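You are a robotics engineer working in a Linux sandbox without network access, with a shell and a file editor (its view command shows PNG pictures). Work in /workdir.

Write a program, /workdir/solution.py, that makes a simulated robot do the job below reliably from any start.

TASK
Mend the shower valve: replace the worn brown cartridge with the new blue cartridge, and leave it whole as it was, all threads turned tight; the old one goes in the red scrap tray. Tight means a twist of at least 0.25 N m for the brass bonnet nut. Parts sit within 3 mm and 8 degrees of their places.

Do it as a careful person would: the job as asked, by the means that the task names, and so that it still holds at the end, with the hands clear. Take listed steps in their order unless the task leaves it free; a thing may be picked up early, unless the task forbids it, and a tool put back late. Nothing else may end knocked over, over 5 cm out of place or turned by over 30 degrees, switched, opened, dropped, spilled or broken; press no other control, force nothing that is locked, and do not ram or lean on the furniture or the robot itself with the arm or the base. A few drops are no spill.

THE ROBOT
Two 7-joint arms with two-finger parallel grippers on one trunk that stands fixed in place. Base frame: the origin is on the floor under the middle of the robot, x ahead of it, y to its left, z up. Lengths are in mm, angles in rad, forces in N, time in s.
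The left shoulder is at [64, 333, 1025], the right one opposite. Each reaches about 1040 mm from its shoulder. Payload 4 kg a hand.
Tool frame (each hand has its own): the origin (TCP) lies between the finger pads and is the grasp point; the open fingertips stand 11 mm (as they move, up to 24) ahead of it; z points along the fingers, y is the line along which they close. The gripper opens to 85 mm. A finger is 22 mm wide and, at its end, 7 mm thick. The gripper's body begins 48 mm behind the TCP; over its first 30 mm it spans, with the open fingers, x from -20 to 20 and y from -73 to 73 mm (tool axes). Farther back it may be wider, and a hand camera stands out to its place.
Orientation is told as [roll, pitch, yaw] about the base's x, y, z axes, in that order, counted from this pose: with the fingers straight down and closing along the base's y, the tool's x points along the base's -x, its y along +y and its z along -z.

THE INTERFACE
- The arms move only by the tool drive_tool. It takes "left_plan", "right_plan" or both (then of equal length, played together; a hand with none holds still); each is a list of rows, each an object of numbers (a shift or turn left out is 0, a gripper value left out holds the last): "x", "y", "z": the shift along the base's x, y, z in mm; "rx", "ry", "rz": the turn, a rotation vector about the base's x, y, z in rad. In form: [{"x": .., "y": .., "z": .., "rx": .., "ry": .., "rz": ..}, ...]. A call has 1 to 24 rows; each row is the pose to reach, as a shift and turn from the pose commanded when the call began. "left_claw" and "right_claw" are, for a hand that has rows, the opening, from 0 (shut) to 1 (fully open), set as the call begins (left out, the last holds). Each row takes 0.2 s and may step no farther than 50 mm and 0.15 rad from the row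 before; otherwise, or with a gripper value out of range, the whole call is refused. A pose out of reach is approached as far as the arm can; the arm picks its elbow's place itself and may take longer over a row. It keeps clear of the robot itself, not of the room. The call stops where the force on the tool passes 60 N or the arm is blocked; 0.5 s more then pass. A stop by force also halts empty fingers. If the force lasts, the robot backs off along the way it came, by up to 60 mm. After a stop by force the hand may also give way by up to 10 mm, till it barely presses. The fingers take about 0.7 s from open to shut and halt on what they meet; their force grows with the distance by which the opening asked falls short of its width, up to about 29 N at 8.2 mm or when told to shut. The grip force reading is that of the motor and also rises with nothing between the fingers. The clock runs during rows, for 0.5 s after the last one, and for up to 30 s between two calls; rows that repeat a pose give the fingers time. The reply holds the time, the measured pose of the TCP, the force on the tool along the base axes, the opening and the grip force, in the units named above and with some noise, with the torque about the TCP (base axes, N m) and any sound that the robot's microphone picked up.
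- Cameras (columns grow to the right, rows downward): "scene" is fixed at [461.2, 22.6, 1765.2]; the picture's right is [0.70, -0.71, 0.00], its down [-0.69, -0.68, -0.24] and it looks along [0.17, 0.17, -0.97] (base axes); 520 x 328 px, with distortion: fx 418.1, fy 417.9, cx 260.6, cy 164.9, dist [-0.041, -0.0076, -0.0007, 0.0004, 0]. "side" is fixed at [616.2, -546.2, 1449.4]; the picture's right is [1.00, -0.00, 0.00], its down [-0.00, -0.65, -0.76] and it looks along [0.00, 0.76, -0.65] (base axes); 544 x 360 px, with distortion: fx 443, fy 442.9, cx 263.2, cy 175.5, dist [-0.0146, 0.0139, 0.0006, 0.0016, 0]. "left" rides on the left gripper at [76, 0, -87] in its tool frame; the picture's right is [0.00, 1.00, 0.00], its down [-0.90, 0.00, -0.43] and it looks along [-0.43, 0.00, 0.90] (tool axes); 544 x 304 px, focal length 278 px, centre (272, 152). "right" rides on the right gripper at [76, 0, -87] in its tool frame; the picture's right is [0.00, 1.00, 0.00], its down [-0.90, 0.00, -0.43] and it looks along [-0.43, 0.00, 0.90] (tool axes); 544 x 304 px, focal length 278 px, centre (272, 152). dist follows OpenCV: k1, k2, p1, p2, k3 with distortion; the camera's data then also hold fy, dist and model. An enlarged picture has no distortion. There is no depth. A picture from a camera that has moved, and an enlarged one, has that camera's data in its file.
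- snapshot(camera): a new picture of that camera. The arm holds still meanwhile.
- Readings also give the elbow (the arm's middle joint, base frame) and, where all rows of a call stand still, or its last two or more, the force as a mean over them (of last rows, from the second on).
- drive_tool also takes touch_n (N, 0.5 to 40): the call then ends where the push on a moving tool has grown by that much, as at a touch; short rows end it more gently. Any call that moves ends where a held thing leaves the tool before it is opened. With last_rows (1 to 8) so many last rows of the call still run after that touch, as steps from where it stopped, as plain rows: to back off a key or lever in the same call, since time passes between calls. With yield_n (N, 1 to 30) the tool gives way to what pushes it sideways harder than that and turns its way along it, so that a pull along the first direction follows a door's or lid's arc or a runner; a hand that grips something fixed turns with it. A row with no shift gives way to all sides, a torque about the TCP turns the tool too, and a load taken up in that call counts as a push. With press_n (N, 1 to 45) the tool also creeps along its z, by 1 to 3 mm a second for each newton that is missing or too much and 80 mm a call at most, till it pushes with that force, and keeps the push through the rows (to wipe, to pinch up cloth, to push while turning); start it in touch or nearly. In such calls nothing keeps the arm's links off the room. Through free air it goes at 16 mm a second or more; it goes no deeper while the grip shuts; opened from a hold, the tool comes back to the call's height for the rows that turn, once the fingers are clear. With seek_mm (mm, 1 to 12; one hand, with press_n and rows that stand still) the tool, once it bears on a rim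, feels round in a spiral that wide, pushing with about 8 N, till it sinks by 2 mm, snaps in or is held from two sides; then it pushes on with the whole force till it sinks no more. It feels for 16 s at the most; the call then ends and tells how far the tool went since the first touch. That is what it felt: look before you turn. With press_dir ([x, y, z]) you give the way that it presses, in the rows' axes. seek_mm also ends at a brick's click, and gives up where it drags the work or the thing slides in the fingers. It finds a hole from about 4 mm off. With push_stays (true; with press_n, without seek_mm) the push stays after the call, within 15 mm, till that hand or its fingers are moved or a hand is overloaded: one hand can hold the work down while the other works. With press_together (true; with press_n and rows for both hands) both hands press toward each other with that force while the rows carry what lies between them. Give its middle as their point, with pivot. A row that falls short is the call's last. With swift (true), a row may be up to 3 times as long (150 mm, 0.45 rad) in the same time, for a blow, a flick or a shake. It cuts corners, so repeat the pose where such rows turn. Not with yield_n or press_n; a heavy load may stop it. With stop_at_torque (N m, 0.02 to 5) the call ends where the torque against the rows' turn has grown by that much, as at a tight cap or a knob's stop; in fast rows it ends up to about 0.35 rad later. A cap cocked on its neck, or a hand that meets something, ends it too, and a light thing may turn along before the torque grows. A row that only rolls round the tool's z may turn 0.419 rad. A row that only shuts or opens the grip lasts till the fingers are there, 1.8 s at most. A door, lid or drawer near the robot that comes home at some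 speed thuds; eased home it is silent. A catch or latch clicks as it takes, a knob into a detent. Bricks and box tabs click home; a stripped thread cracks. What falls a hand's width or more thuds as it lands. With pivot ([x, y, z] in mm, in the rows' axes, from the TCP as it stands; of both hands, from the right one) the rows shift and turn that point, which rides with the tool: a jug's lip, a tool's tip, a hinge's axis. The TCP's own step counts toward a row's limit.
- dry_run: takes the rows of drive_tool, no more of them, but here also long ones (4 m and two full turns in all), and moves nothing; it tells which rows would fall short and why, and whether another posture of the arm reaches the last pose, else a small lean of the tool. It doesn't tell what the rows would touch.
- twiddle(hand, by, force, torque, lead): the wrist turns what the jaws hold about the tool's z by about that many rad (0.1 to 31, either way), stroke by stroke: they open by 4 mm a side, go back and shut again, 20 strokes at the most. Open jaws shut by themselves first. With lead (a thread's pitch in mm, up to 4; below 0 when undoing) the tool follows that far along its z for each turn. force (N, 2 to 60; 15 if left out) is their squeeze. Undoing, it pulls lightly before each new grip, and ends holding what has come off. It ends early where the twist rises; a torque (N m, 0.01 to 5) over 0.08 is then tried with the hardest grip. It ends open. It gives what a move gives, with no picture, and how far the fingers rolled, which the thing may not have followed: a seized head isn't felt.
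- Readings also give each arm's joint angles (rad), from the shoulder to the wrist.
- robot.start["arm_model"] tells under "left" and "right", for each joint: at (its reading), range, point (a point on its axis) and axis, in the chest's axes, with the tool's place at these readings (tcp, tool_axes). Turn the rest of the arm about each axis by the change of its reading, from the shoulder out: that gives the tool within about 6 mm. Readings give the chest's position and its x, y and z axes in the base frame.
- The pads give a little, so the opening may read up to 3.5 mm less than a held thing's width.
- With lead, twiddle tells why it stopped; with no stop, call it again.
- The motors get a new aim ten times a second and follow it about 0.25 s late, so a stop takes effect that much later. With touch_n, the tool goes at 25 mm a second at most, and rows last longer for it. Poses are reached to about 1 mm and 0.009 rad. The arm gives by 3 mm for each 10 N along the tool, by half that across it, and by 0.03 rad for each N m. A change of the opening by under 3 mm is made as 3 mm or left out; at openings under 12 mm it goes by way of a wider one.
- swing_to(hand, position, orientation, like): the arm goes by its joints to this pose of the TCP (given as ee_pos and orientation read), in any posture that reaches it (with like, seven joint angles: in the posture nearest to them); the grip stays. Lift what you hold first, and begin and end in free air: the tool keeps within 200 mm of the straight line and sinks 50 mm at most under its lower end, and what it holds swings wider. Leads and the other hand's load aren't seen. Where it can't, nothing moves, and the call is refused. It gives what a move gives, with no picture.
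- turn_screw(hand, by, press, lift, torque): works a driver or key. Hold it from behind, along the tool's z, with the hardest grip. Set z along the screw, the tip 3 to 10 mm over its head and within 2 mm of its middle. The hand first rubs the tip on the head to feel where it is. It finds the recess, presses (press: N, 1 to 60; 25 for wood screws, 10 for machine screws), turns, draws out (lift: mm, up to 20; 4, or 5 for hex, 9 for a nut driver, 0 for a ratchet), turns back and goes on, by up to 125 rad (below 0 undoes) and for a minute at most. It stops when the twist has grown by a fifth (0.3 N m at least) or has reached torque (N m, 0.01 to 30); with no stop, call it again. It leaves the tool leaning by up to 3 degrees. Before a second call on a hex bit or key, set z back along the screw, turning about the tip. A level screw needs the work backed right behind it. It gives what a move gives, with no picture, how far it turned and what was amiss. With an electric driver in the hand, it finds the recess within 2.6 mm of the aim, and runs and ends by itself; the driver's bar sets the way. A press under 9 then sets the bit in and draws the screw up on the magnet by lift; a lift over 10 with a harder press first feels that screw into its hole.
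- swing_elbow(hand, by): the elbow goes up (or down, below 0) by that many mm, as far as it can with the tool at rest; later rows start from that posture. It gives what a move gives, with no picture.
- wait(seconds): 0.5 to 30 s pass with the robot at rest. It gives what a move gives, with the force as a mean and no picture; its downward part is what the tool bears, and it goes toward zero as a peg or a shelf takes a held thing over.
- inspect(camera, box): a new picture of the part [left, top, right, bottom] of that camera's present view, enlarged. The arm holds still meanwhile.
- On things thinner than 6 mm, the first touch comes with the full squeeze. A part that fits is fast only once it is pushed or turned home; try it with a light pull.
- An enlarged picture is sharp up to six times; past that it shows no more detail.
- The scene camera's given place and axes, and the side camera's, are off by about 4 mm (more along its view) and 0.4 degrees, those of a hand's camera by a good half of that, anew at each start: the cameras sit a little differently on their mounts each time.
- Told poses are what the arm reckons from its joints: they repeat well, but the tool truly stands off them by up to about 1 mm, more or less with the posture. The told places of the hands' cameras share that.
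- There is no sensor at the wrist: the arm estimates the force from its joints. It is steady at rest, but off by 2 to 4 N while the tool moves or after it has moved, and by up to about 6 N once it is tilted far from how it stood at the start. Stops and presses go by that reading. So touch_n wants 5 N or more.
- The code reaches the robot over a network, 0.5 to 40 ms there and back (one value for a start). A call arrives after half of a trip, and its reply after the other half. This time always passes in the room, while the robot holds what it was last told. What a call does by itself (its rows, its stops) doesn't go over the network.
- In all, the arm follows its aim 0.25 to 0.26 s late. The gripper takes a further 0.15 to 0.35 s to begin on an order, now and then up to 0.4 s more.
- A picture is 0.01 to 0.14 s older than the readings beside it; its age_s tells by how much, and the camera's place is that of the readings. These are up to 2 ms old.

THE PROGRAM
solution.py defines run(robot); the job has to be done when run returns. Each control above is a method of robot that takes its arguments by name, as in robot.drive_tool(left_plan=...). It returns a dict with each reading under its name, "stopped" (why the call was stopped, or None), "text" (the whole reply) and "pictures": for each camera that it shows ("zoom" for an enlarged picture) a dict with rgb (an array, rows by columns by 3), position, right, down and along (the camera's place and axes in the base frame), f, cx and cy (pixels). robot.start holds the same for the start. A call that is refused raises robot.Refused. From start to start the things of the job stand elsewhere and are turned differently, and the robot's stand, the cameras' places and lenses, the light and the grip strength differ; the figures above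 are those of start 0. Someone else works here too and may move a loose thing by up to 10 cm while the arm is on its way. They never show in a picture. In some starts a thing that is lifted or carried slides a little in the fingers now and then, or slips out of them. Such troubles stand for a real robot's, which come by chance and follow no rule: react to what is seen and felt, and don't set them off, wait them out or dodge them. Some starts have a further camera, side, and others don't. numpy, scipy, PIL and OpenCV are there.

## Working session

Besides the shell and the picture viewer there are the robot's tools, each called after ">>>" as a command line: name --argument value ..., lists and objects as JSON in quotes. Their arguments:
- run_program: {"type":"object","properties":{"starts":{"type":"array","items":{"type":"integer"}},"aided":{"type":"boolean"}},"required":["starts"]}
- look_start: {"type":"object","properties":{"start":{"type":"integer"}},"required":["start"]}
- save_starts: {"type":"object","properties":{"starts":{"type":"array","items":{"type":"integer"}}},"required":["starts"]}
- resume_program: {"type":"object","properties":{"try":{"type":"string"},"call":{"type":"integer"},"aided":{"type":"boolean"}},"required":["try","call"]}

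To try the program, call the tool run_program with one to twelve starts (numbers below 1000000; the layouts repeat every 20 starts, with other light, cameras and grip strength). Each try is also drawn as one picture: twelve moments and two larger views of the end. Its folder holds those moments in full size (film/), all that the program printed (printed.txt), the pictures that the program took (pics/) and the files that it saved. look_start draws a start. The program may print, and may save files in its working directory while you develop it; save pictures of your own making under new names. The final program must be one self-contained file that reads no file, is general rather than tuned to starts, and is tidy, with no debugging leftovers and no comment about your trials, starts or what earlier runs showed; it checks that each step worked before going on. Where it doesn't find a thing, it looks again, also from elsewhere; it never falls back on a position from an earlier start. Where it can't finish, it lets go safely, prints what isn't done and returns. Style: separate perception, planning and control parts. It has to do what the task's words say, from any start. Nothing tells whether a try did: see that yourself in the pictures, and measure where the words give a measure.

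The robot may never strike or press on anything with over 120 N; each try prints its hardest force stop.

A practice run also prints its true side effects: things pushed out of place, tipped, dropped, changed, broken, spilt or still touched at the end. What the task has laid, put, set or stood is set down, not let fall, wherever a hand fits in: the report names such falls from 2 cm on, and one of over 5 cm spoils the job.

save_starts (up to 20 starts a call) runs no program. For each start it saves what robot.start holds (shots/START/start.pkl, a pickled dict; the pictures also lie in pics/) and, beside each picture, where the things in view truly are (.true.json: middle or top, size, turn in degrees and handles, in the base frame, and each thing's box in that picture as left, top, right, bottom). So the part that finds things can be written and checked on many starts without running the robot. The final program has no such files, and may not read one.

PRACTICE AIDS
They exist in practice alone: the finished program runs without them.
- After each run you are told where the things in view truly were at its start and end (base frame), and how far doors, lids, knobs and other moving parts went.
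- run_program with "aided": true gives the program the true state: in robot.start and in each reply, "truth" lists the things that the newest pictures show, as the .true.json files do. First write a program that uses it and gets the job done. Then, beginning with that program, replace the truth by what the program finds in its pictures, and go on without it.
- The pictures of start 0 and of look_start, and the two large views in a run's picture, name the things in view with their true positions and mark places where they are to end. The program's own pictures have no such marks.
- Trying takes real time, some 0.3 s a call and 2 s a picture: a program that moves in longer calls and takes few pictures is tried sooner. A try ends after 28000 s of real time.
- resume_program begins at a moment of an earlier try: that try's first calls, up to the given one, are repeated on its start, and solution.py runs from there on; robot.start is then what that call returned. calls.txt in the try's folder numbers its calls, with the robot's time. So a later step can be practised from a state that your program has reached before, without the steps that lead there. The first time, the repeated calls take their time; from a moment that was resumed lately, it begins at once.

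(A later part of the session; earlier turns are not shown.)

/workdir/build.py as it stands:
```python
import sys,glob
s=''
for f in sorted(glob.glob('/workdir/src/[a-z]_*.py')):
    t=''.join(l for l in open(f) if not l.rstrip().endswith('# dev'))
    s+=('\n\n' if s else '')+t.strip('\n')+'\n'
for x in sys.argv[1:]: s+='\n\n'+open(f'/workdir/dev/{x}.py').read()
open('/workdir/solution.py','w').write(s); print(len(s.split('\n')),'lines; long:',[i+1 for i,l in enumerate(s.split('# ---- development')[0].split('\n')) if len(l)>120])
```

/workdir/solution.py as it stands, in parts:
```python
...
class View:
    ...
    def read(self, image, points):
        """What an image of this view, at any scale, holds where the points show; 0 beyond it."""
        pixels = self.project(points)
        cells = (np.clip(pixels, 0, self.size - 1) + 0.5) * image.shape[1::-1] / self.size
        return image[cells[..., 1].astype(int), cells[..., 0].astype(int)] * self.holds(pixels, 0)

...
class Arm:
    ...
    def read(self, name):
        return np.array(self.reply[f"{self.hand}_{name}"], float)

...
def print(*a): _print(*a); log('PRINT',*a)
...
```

```bash
cd /workdir && python3 build.py && wc -l solution.py && grep -nE "open\(|pickle|truth|# dev|development" solution.py | head; python3 -c "import ast;ast.parse(open('solution.py').read());print('ok')"; diff <(cat tmp/cand_038.py) solution.py | head -200
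```

```text
1769 lines; long: []
1768 solution.py
ok
219a220
> STEM_TIP = 70  # above the flange
277c278
<     return Part("handle", HANDLE_SHAPE, "pale", 47.7, 70, holds, attitudes, leanings)
---
>     return Part("handle", HANDLE_SHAPE, "pale", 47.7, STEM_TIP, holds, attitudes, leanings)
655a657,663
> def fit_hanging(views, part, tip):
>     """The score and the pose of a part that hangs askew on the tip of the stem, its heavy side down."""
>     poses = [shift(tip) @ turn(Z * yaw) @ turn(Y * tilt) for yaw in round_about(36) for tilt in np.arange(1, 15) / 10]
>     shifts = grid(steps(15, 1.5), steps(15, 1.5), np.arange(-36, 9, 1.5))
>     return fit_freely(views, part, search(views, part.shape, poses, shifts, 1.5, 6), 3)
> 
> 
683c691
<         """Whether a shape so posed would reach into the table or into the foot of the valve's stand."""
---
>         """Whether a shape so posed would reach into the table, the foot of the valve's stand or the wall."""
686c694
<         return (points[:, 2] - floor).min() < -7
---
>         return (points[:, 2] - floor).min() < -7 or apply(pose, shape.cloud)[:, 1].max() > self.wall + 10
751,752c759,760
<         front = np.argmax(top.mean(1) > 0.3)
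<         top[:max(front - 2, 0)] = False
---
>         front, (right, left) = np.argmax(top.mean(1) > 0.3), np.flatnonzero(top.mean(0) > 0.25)[[0, -1]]
>         top[:max(front - 2, 0)] = top[:, left + 2:] = False
756d763
<         sides = np.flatnonzero(self.table.mean(0) > 0.1)[[0, -1]]
758,759c765,766
<         heights[:, :max(sides[0] - 4, 0)] = heights[:, sides[1] + 5:] = self.WALL
<         self.ground, (self.front, self.wall) = self.level + heights, self.places[front, sides[1]]
---
>         heights[:, :max(right - 4, 0)] = heights[:, left + 5:] = self.WALL
>         self.ground, (self.front, self.wall) = self.level + heights, self.places[front, left]
778,779c785,786
<         """Places where a part may lie: where its colour shows and no known thing explains it, and
<         where the table looks other than it did."""
---
>         """Places where a part may lie: where a patch of its colour and size shows that no known
>         thing explains, and where the table looks other than it did."""
789c796,799
<             interest += view.read(colours[part.colour] & ~view.silhouette(alike, 3), points) * inland
---
>             patches, _ = ndimage.label(colours[part.colour] & ~view.silhouette(alike, 3))
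>             areas = np.bincount(patches.ravel()) / view.scale_at(self.valve[:3, 3]) ** 2
>             weights = np.r_[0, np.where(areas[1:] < 2 * np.pi * part.shape.radius ** 2, 1, 0.2)]
>             interest += view.read(weights[patches], points) * inland
1098c1108
<     def looks(self, point, count, start, distance=180, margin=25, spread=0.5):
---
>     def looks(self, point, count, start, margin, distance=180, spread=0.5):
1288c1298
<     def travel(self, pose, opening=FULL_OPENING):
---
>     def travel(self, pose, opening=FULL_OPENING, margin=25):
1294c1304
<             poses = self.planner.route(start, pose, hand_cloud(FULL_OPENING), margin=25, pace=35)
---
>             poses = self.planner.route(start, pose, hand_cloud(FULL_OPENING), margin, pace=35)
1358c1368
<     def views_of(self, point, radius, count=2, screens=(), **options):
---
>     def views_of(self, point, radius, count=2, screens=(), margin=25, **options):
1360,1361c1370,1371
<         for pose in self.planner.looks(point, count, self.arm.pose, **options):
<             self.travel(pose)
---
>         for pose in self.planner.looks(point, count, self.arm.pose, margin, **options):
>             self.travel(pose, margin=margin)
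1380,1382c1390,1392
<         """Searches the table for a part: in the last survey, then in one from farther back."""
<         if not self.follow_leads(part, self.views, earlier_views):
<             views = self.overview(self.bench.valve[:3, 3] + 110 * X)
---
>         """Searches the table for a part: in the last survey, in a new one, then from farther back."""
>         for offset in (None, 0, 110):
>             views = self.views if offset is None else self.overview(self.bench.valve[:3, 3] + offset * X)
1384,1385c1394,1398
<             if not self.follow_leads(part, views, views):
<                 raise Unfinished(f"the {part.name} was not found")
---
>             for lead in self.bench.leads(part, views, views if offset else earlier_views):
>                 if self.follow_lead(part, lead):
>                     self.bench.map_table(self.views + views)
>                     return
>         raise Unfinished(f"the {part.name} was not found")
1387,1394c1400,1409
<     def follow_leads(self, part, wide_views, earlier_views):
<         for lead in self.bench.leads(part, wide_views, earlier_views):
<             views = self.views_of(lead, 80, screens=self.bench.things(part), distance=230, margin=70)
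<             for fit, place in ((fit_lying, np.r_[lead[:2], self.bench.level]), (fit_tumbled, lead + 15 * Z)):
<                 score, pose = fit(views, part, place) if views else (0, None)
<                 if self.is_shown(views, part, score, pose) and self.examine(part, pose):
<                     self.bench.map_table(self.views + wide_views)
<                     return True
---
>     def follow_lead(self, part, lead):
>         """Looks closely at a place, keeping well above what may stand there. Gives whether the part is there."""
>         views = self.views_of(lead, 80, screens=self.bench.things(part), distance=230, margin=70)
>         fits = [(fit_lying, np.r_[lead[:2], self.bench.level]), (fit_tumbled, lead + 15 * Z)]
>         if np.hypot(*(lead - self.bench.valve[:3, 3])[:2]) < 60:
>             fits.insert(0, (fit_hanging, apply(self.bench.valve, STEM_TIP * Z)))
>         for fit, place in fits if views else []:
>             score, pose = fit(views, part, place)
>             if self.is_shown(views, part, score, pose) and self.examine(part, pose):
>                 return True
1422c1437
<                 and (part.is_round or abs(yaw_of(miss)) < (0.2 if part.is_keyed else 0.11)))
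---
>                 and (part.is_round or abs(yaw_of(miss)) < (0.2 if part.is_keyed else 0.07)))
1497,1500c1512,1513
<         """Lets go safely after a mishap, and notes where the part may be."""
<         if self.held is not None and self.is_holding():
<             part.pose = part.settled(self.put_aside(part))
<             return
---
>         """Lets go safely after a mishap, and notes where the part may be. Until the part is clear
>         of other things, the fingers may have shut on one of those: then nothing is carried off."""
1502,1506c1515,1523
<             pose, self.held = self.arm.pose @ self.held, None
<             if self.bench.is_on_axis(pose):
<                 part.pose = pose_of(pose[:3, :3], self.bench.seat_of(part)[:3, 3])
<             else:
<                 part.pose = shift(-self.gap_below(part, pose) * Z) @ pose
---
>             pose = self.arm.pose @ self.held
>             gap = self.gap_below(part, pose)
>             if self.is_holding() and gap > 5:
>                 part.pose = part.settled(self.put_aside(part))
>                 return
>             seated = pose_of(pose[:3, :3], self.bench.seat_of(part)[:3, 3])
>             self.held, part.pose = None, seated if self.bench.is_on_axis(pose) else shift(-gap * Z) @ pose
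>             if self.is_holding():
>                 self.lower_to_touch(100)
```

>>> run_program --starts '[76,77,78,79,80,81,82,83,84,85,86,87]'

```text
start 76: the program ran to its end; ended at 808 s after 369 calls; force stops 0; side effects: none; picture: runs/044_start76/film.png
truly, at the start (base frame, mm): new blue cartridge middle [698.0, 121.0, 783.0], turned -101.0 degrees; chrome sleeve middle [595.0, 110.0, 833.0], turned -90.0 degrees; round trim plate middle [595.0, 110.0, 824.0], turned -90.0 degrees; lever handle middle [565.0, 110.0, 872.0], turned -90.0 degrees; shower scrap top [588.0, -132.0, 744.0], turned -122.0 degrees; red scrap tray middle [588.0, -132.0, 754.0], turned -122.0 degrees; yellow patch cord middle [485.0, -361.0, 743.0]; red patch cord middle [580.0, -361.0, 743.0]
truly, at the end (base frame, mm): new blue cartridge middle [593.0, 110.0, 837.0], turned -91.0 degrees; chrome sleeve middle [596.0, 110.0, 833.0], turned -90.0 degrees; round trim plate middle [596.0, 110.0, 824.0], turned -90.0 degrees; lever handle middle [566.0, 110.0, 872.0], turned -90.0 degrees; worn brown cartridge middle [589.0, -131.0, 787.0], turned -121.0 degrees; shower scrap top [588.0, -132.0, 744.0], turned -122.0 degrees; valve leaflet middle [850.0, 146.0, 873.0], turned -83.0 degrees; red scrap tray middle [588.0, -132.0, 754.0], turned -122.0 degrees; yellow plug middle [461.0, -483.0, 746.0], turned -180.0 degrees
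The valve is mended.

start 77: the program ran to its end; ended at 848 s after 395 calls; force stops 0; side effects: none; picture: runs/044_start77/film.png
truly, at the start (base frame, mm): new blue cartridge middle [647.0, 251.0, 783.0], turned -44.0 degrees; chrome sleeve middle [595.0, 110.0, 833.0], turned -90.0 degrees; round trim plate middle [595.0, 110.0, 824.0], turned -90.0 degrees; lever handle middle [565.0, 110.0, 872.0], turned -90.0 degrees; shower scrap top [530.0, -97.0, 744.0], turned -74.0 degrees; red scrap tray middle [530.0, -97.0, 754.0], turned -74.0 degrees; yellow patch cord middle [485.0, -361.0, 743.0]
truly, at the end (base frame, mm): new blue cartridge middle [593.0, 110.0, 837.0], turned -90.0 degrees; chrome sleeve middle [595.0, 111.0, 833.0], turned -90.0 degrees; round trim plate middle [595.0, 110.0, 824.0], turned -90.0 degrees; lever handle middle [565.0, 109.0, 873.0], turned -88.0 degrees; worn brown cartridge middle [530.0, -95.0, 787.0], turned -119.0 degrees; shower scrap top [530.0, -97.0, 744.0], turned -74.0 degrees; red scrap tray middle [530.0, -97.0, 754.0], turned -74.0 degrees; valve leaflet middle [873.0, 143.0, 873.0], turned -103.0 degrees; yellow plug middle [461.0, -483.0, 746.0], turned -180.0 degrees; yellow patch cord middle [485.0, -361.0, 743.0]
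With the handle: the part slipped out of the fingers.
The valve is mended.

start 78: the program ran to its end; ended at 820 s after 393 calls; force stops 0; side effects: none; picture: runs/044_start78/film.png
truly, at the start (base frame, mm): new blue cartridge middle [689.0, 298.0, 783.0], turned 37.0 degrees; chrome sleeve middle [645.0, 110.0, 833.0], turned -90.0 degrees; round trim plate middle [645.0, 110.0, 824.0], turned -90.0 degrees; lever handle middle [615.0, 110.0, 872.0], turned -90.0 degrees; shower scrap top [668.0, -122.0, 744.0], turned -61.0 degrees
truly, at the end (base frame, mm): new blue cartridge middle [644.0, 110.0, 837.0], turned -90.0 degrees; chrome sleeve middle [645.0, 110.0, 833.0], turned -90.0 degrees; round trim plate middle [645.0, 109.0, 824.0], turned -90.0 degrees; lever handle middle [616.0, 110.0, 872.0], turned -90.0 degrees; worn brown cartridge middle [669.0, -123.0, 787.0], turned -121.0 degrees; shower scrap top [668.0, -122.0, 744.0], turned -61.0 degrees; red scrap tray middle [668.0, -122.0, 754.0], turned -61.0 degrees; valve leaflet middle [912.0, -27.0, 873.0], turned -94.0 degrees
With the old cartridge: it did not come to rest where it should.
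With the bonnet nut: the part slipped out of the fingers.
The valve is mended.

start 79: the program ran to its end; ended at 771 s after 362 calls; force stops 0; side effects: none; picture: runs/044_start79/film.png
truly, at the start (base frame, mm): new blue cartridge middle [531.0, 357.0, 783.0], turned -124.0 degrees; chrome sleeve middle [545.0, 110.0, 833.0], turned -90.0 degrees; round trim plate middle [545.0, 110.0, 824.0], turned -90.0 degrees; lever handle middle [515.0, 110.0, 872.0], turned -90.0 degrees; shower scrap top [525.0, -94.0, 744.0], turned -106.0 degrees; red scrap tray middle [525.0, -94.0, 754.0], turned -106.0 degrees; yellow patch cord middle [435.0, -361.0, 743.0]; red patch cord middle [530.0, -361.0, 743.0]
truly, at the end (base frame, mm): new blue cartridge middle [543.0, 110.0, 837.0], turned -90.0 degrees; chrome sleeve middle [546.0, 110.0, 833.0], turned -90.0 degrees; round trim plate middle [547.0, 110.0, 824.0], turned -90.0 degrees; lever handle middle [516.0, 110.0, 872.0], turned -90.0 degrees; worn brown cartridge middle [527.0, -95.0, 787.0], turned -121.0 degrees; shower scrap top [525.0, -94.0, 744.0], turned -106.0 degrees; red scrap tray middle [525.0, -94.0, 754.0], turned -106.0 degrees; valve leaflet middle [862.0, 34.0, 873.0], turned -84.0 degrees; yellow plug middle [411.0, -483.0, 746.0], turned -180.0 degrees; yellow patch cord middle [435.0, -361.0, 743.0]; yellow plug middle [459.0, -483.0, 746.0], turned 180.0 degrees
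The valve is mended.

start 80: the program ran to its end; ended at 766 s after 362 calls; force stops 0; side effects: none; picture: runs/044_start80/film.png
truly, at the start (base frame, mm): new blue cartridge middle [757.0, 282.0, 783.0], turned -133.0 degrees; chrome sleeve middle [645.0, 160.0, 833.0], turned -90.0 degrees; round trim plate middle [645.0, 160.0, 824.0], turned -90.0 degrees; lever handle middle [615.0, 160.0, 872.0], turned -90.0 degrees; shower scrap top [584.0, -41.0, 744.0], turned -97.0 degrees
truly, at the end (base frame, mm): new blue cartridge middle [644.0, 160.0, 837.0], turned -90.0 degrees; chrome sleeve middle [646.0, 160.0, 833.0], turned -91.0 degrees; round trim plate middle [645.0, 160.0, 824.0], turned -91.0 degrees; lever handle middle [616.0, 160.0, 872.0], turned -90.0 degrees; worn brown cartridge middle [585.0, -43.0, 787.0], turned -120.0 degrees; shower scrap top [584.0, -41.0, 744.0], turned -97.0 degrees; red scrap tray middle [584.0, -41.0, 754.0], turned -97.0 degrees; valve leaflet middle [973.0, 99.0, 873.0], turned -75.0 degrees
The valve is mended.

start 81: the program ran to its end; ended at 823 s after 387 calls; force stops 0; side effects: none; picture: runs/044_start81/film.png
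truly, at the start (base frame, mm): new blue cartridge middle [658.0, 234.0, 783.0], turned 172.0 degrees; chrome sleeve middle [545.0, 110.0, 833.0], turned -90.0 degrees; round trim plate middle [545.0, 110.0, 824.0], turned -90.0 degrees; lever handle middle [515.0, 110.0, 872.0], turned -90.0 degrees; shower scrap top [488.0, -77.0, 744.0], turned -110.0 degrees; red scrap tray middle [488.0, -77.0, 754.0], turned -110.0 degrees; yellow patch cord middle [435.0, -361.0, 743.0]; red patch cord middle [530.0, -361.0, 743.0]
truly, at the end (base frame, mm): new blue cartridge middle [544.0, 110.0, 837.0], turned -91.0 degrees; chrome sleeve middle [545.0, 110.0, 833.0], turned -90.0 degrees; round trim plate middle [546.0, 109.0, 824.0], turned -90.0 degrees; lever handle middle [516.0, 110.0, 872.0], turned -90.0 degrees; worn brown cartridge middle [489.0, -77.0, 787.0], turned -121.0 degrees; shower scrap top [488.0, -77.0, 744.0], turned -110.0 degrees; red scrap tray middle [488.0, -77.0, 754.0], turned -110.0 degrees; valve leaflet middle [808.0, 118.0, 873.0], turned -86.0 degrees; yellow plug middle [411.0, -483.0, 746.0], turned -180.0 degrees; yellow patch cord middle [435.0, -361.0, 743.0]; yellow plug middle [459.0, -483.0, 746.0], turned 180.0 degrees
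With the bonnet nut: it is no longer where it was.
The valve is mended.

start 82: the program ran to its end; ended at 782 s after 371 calls; force stops 0; side effects: none; picture: runs/044_start82/film.png
truly, at the start (base frame, mm): new blue cartridge middle [770.0, 185.0, 783.0], turned -131.0 degrees; chrome sleeve middle [645.0, 160.0, 833.0], turned -90.0 degrees; round trim plate middle [645.0, 160.0, 824.0], turned -90.0 degrees; lever handle middle [615.0, 160.0, 872.0], turned -90.0 degrees; shower scrap top [620.0, -45.0, 744.0], turned -84.0 degrees; red scrap tray middle [620.0, -45.0, 754.0], turned -84.0 degrees
truly, at the end (base frame, mm): new blue cartridge middle [643.0, 160.0, 837.0], turned -91.0 degrees; chrome sleeve middle [644.0, 160.0, 833.0], turned -90.0 degrees; round trim plate middle [645.0, 159.0, 824.0], turned -90.0 degrees; lever handle middle [615.0, 160.0, 872.0], turned -91.0 degrees; worn brown cartridge middle [620.0, -45.0, 787.0], turned -121.0 degrees; shower scrap top [620.0, -45.0, 744.0], turned -84.0 degrees; red scrap tray middle [620.0, -45.0, 754.0], turned -84.0 degrees; valve leaflet middle [921.0, 165.0, 873.0], turned -95.0 degrees
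The valve is mended.

start 83: the program ran to its end; ended at 813 s after 394 calls; force stops 0; side effects: none; picture: runs/044_start83/film.png
truly, at the start (base frame, mm): new blue cartridge middle [640.0, 257.0, 783.0], turned 35.0 degrees; chrome sleeve middle [545.0, 110.0, 833.0], turned -90.0 degrees; round trim plate middle [545.0, 110.0, 824.0], turned -90.0 degrees; lever handle middle [515.0, 110.0, 872.0], turned -90.0 degrees; shower scrap top [586.0, -139.0, 744.0], turned -100.0 degrees
truly, at the end (base frame, mm): new blue cartridge middle [543.0, 110.0, 837.0], turned -90.0 degrees; chrome sleeve middle [545.0, 110.0, 833.0], turned -90.0 degrees; round trim plate middle [545.0, 110.0, 824.0], turned -87.0 degrees; lever handle middle [516.0, 110.0, 872.0], turned -90.0 degrees; worn brown cartridge middle [591.0, -138.0, 787.0], turned -121.0 degrees; shower scrap top [586.0, -139.0, 744.0], turned -100.0 degrees; valve leaflet middle [812.0, 97.0, 873.0], turned -83.0 degrees; red scrap tray middle [586.0, -139.0, 754.0], turned -100.0 degrees; yellow plug middle [411.0, -483.0, 746.0], turned -180.0 degrees; yellow patch cord middle [435.0, -361.0, 743.0]; yellow plug middle [459.0, -483.0, 746.0], turned 180.0 degrees
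With the trim plate: the part slipped out of the fingers.
The valve is mended.

start 84: the program ran to its end; ended at 798 s after 377 calls; force stops 0; side effects: none; picture: runs/044_start84/film.png
truly, at the start (base frame, mm): new blue cartridge middle [618.0, 253.0, 783.0], turned 171.0 degrees; chrome sleeve middle [495.0, 160.0, 833.0], turned -90.0 degrees; round trim plate middle [495.0, 160.0, 824.0], turned -90.0 degrees; lever handle middle [465.0, 160.0, 872.0], turned -90.0 degrees; shower scrap top [576.0, -43.0, 744.0], turned -80.0 degrees; red scrap tray middle [576.0, -43.0, 754.0], turned -80.0 degrees; red patch cord middle [480.0, -311.0, 743.0]; yellow patch cord middle [385.0, -311.0, 743.0]; valve leaflet middle [783.0, 46.0, 873.0], turned -84.0 degrees
truly, at the end (base frame, mm): new blue cartridge middle [494.0, 160.0, 837.0], turned -90.0 degrees; chrome sleeve middle [496.0, 160.0, 833.0], turned -90.0 degrees; round trim plate middle [495.0, 160.0, 824.0], turned -90.0 degrees; lever handle middle [466.0, 160.0, 872.0], turned -90.0 degrees; worn brown cartridge middle [580.0, -42.0, 787.0], turned -120.0 degrees; shower scrap top [576.0, -43.0, 744.0], turned -80.0 degrees; red scrap tray middle [576.0, -43.0, 754.0], turned -80.0 degrees; valve leaflet middle [783.0, 46.0, 873.0], turned -84.0 degrees; yellow plug middle [361.0, -433.0, 746.0], turned -180.0 degrees; yellow plug middle [409.0, -433.0, 746.0], turned 180.0 degrees; yellow patch cord middle [385.0, -311.0, 743.0]; red plug middle [456.0, -433.0, 746.0], turned -180.0 degrees
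The valve is mended.

start 85: the program ran to its end; ended at 814 s after 393 calls; force stops 0; side effects: none; picture: runs/044_start85/film.png
truly, at the start (base frame, mm): new blue cartridge middle [664.0, 235.0, 783.0], turned 142.0 degrees; chrome sleeve middle [545.0, 160.0, 833.0], turned -90.0 degrees; round trim plate middle [545.0, 160.0, 824.0], turned -90.0 degrees; lever handle middle [515.0, 160.0, 872.0], turned -90.0 degrees; shower scrap top [593.0, -83.0, 744.0], turned -113.0 degrees; red scrap tray middle [593.0, -83.0, 754.0], turned -113.0 degrees
truly, at the end (base frame, mm): new blue cartridge middle [544.0, 160.0, 837.0], turned -91.0 degrees; chrome sleeve middle [546.0, 160.0, 833.0], turned -90.0 degrees; round trim plate middle [546.0, 160.0, 824.0], turned -90.0 degrees; lever handle middle [516.0, 160.0, 872.0], turned -89.0 degrees; worn brown cartridge middle [596.0, -85.0, 787.0], turned -119.0 degrees; shower scrap top [593.0, -83.0, 744.0], turned -113.0 degrees; red scrap tray middle [593.0, -83.0, 754.0], turned -113.0 degrees; valve leaflet middle [860.0, 140.0, 873.0], turned -76.0 degrees; yellow plug middle [411.0, -433.0, 746.0], turned -180.0 degrees; yellow plug middle [459.0, -433.0, 746.0], turned 180.0 degrees; yellow patch cord middle [435.0, -311.0, 743.0]
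With the sleeve: it is no longer where it was.
The valve is mended.

start 86: the program ran to its end; ended at 843 s after 373 calls; force stops 0; side effects: none; picture: runs/044_start86/film.png
truly, at the start (base frame, mm): new blue cartridge middle [504.0, 342.0, 783.0], turned -63.0 degrees; chrome sleeve middle [445.0, 210.0, 833.0], turned -90.0 degrees; round trim plate middle [445.0, 210.0, 824.0], turned -90.0 degrees; lever handle middle [415.0, 210.0, 872.0], turned -90.0 degrees; shower scrap top [467.0, -33.0, 744.0], turned -72.0 degrees; red scrap tray middle [467.0, -33.0, 754.0], turned -72.0 degrees; yellow patch cord middle [335.0, -261.0, 743.0]; red patch cord middle [430.0, -261.0, 743.0]
truly, at the end (base frame, mm): new blue cartridge middle [443.0, 210.0, 837.0], turned -94.0 degrees; chrome sleeve middle [446.0, 209.0, 833.0], turned -91.0 degrees; round trim plate middle [446.0, 209.0, 824.0], turned -91.0 degrees; lever handle middle [415.0, 212.0, 872.0], turned -94.0 degrees; worn brown cartridge middle [468.0, -31.0, 787.0], turned -91.0 degrees; shower scrap top [467.0, -33.0, 744.0], turned -72.0 degrees; red scrap tray middle [467.0, -33.0, 754.0], turned -72.0 degrees; valve leaflet middle [743.0, 213.0, 873.0], turned -73.0 degrees; yellow plug middle [311.0, -383.0, 746.0], turned -180.0 degrees; yellow plug middle [359.0, -383.0, 746.0], turned 180.0 degrees; red plug middle [406.0, -383.0, 746.0], turned -180.0 degrees; red plug middle [454.0, -383.0, 746.0], turned 180.0 degrees; yellow patch cord middle [335.0, -261.0, 743.0]; red patch cord middle [430.0, -261.0, 743.0]
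The valve is mended.

start 87: the program ran to its end; ended at 1049 s after 425 calls; force stops 0; side effects: none; picture: runs/044_start87/film.png
truly, at the start (base frame, mm): new blue cartridge middle [707.0, 416.0, 783.0], turned -127.0 degrees; chrome sleeve middle [645.0, 210.0, 833.0], turned -90.0 degrees; round trim plate middle [645.0, 210.0, 824.0], turned -90.0 degrees; lever handle middle [615.0, 210.0, 872.0], turned -90.0 degrees; shower scrap top [664.0, -19.0, 744.0], turned -121.0 degrees; yellow patch cord middle [535.0, -261.0, 743.0]; red scrap tray middle [664.0, -19.0, 754.0], turned -121.0 degrees; red patch cord middle [630.0, -261.0, 743.0]
truly, at the end (base frame, mm): new blue cartridge middle [644.0, 210.0, 837.0], turned -91.0 degrees; chrome sleeve middle [645.0, 210.0, 833.0], turned -90.0 degrees; round trim plate middle [646.0, 210.0, 824.0], turned -90.0 degrees; lever handle middle [616.0, 211.0, 872.0], turned -91.0 degrees; worn brown cartridge middle [666.0, -19.0, 787.0], turned -90.0 degrees; shower scrap top [664.0, -19.0, 744.0], turned -121.0 degrees; red scrap tray middle [664.0, -19.0, 754.0], turned -121.0 degrees; valve leaflet middle [953.0, 89.0, 873.0], turned -70.0 degrees
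With the handle: it is no longer where it was.
The valve is mended.
```

```bash
cd /workdir && cp solution.py good_044.py && rm -rf tmp/src_044 && cp -r src tmp/src_044 && ls runs/044_start78 && for s in 76 77 78 79 80 81 82 83 84 85 86 87; do echo "== $s"; cat runs/044_start$s/printed.txt | tail -5; grep -n -i "twiddle" runs/044_start$s/calls.txt | tail -4 | cut -c1-220; done
```

```text
calls.txt
film
film.png
pics
printed.txt
solution.py
== 76
The valve is mended.
273:273 562.1 s twiddle
275:275 602.0 s twiddle
277:277 642.3 s twiddle
279:279 662.2 s twiddle
== 77
With the handle: the part slipped out of the fingers.
The valve is mended.
267:267 532.3 s twiddle
269:269 572.2 s twiddle
271:271 611.8 s twiddle
273:273 648.0 s twiddle
== 78
With the old cartridge: it did not come to rest where it should.
With the bonnet nut: the part slipped out of the fingers.
The valve is mended.
298:298 579.3 s twiddle
300:300 618.8 s twiddle
302:302 658.9 s twiddle
304:304 678.4 s twiddle
== 79
The valve is mended.
265:265 529.4 s twiddle
267:267 569.4 s twiddle
269:269 608.6 s twiddle
271:271 631.0 s twiddle
== 80
The valve is mended.
264:264 525.0 s twiddle
266:266 565.0 s twiddle
268:268 604.8 s twiddle
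270:270 624.8 s twiddle
== 81
With the bonnet nut: it is no longer where it was.
The valve is mended.
286:286 572.7 s twiddle
288:288 613.4 s twiddle
290:290 653.6 s twiddle
292:292 672.6 s twiddle
== 82
The valve is mended.
273:273 541.5 s twiddle
275:275 581.9 s twiddle
277:277 621.7 s twiddle
279:279 640.2 s twiddle
== 83
With the trim plate: the part slipped out of the fingers.
The valve is mended.
265:265 521.4 s twiddle
267:267 561.9 s twiddle
269:269 601.6 s twiddle
271:271 621.3 s twiddle
== 84
The valve is mended.
276:276 550.0 s twiddle
278:278 589.5 s twiddle
280:280 629.6 s twiddle
282:282 648.4 s twiddle
== 85
With the sleeve: it is no longer where it was.
The valve is mended.
278:278 547.3 s twiddle
280:280 587.1 s twiddle
282:282 626.7 s twiddle
284:284 645.0 s twiddle
== 86
The valve is mended.
273:273 574.3 s twiddle
275:275 615.0 s twiddle
277:277 676.2 s twiddle
279:279 692.8 s twiddle
== 87
With the handle: it is no longer where it was.
The valve is mended.
268:268 540.3 s twiddle
270:270 579.9 s twiddle
272:272 620.1 s twiddle
274:274 638.6 s twiddle
```

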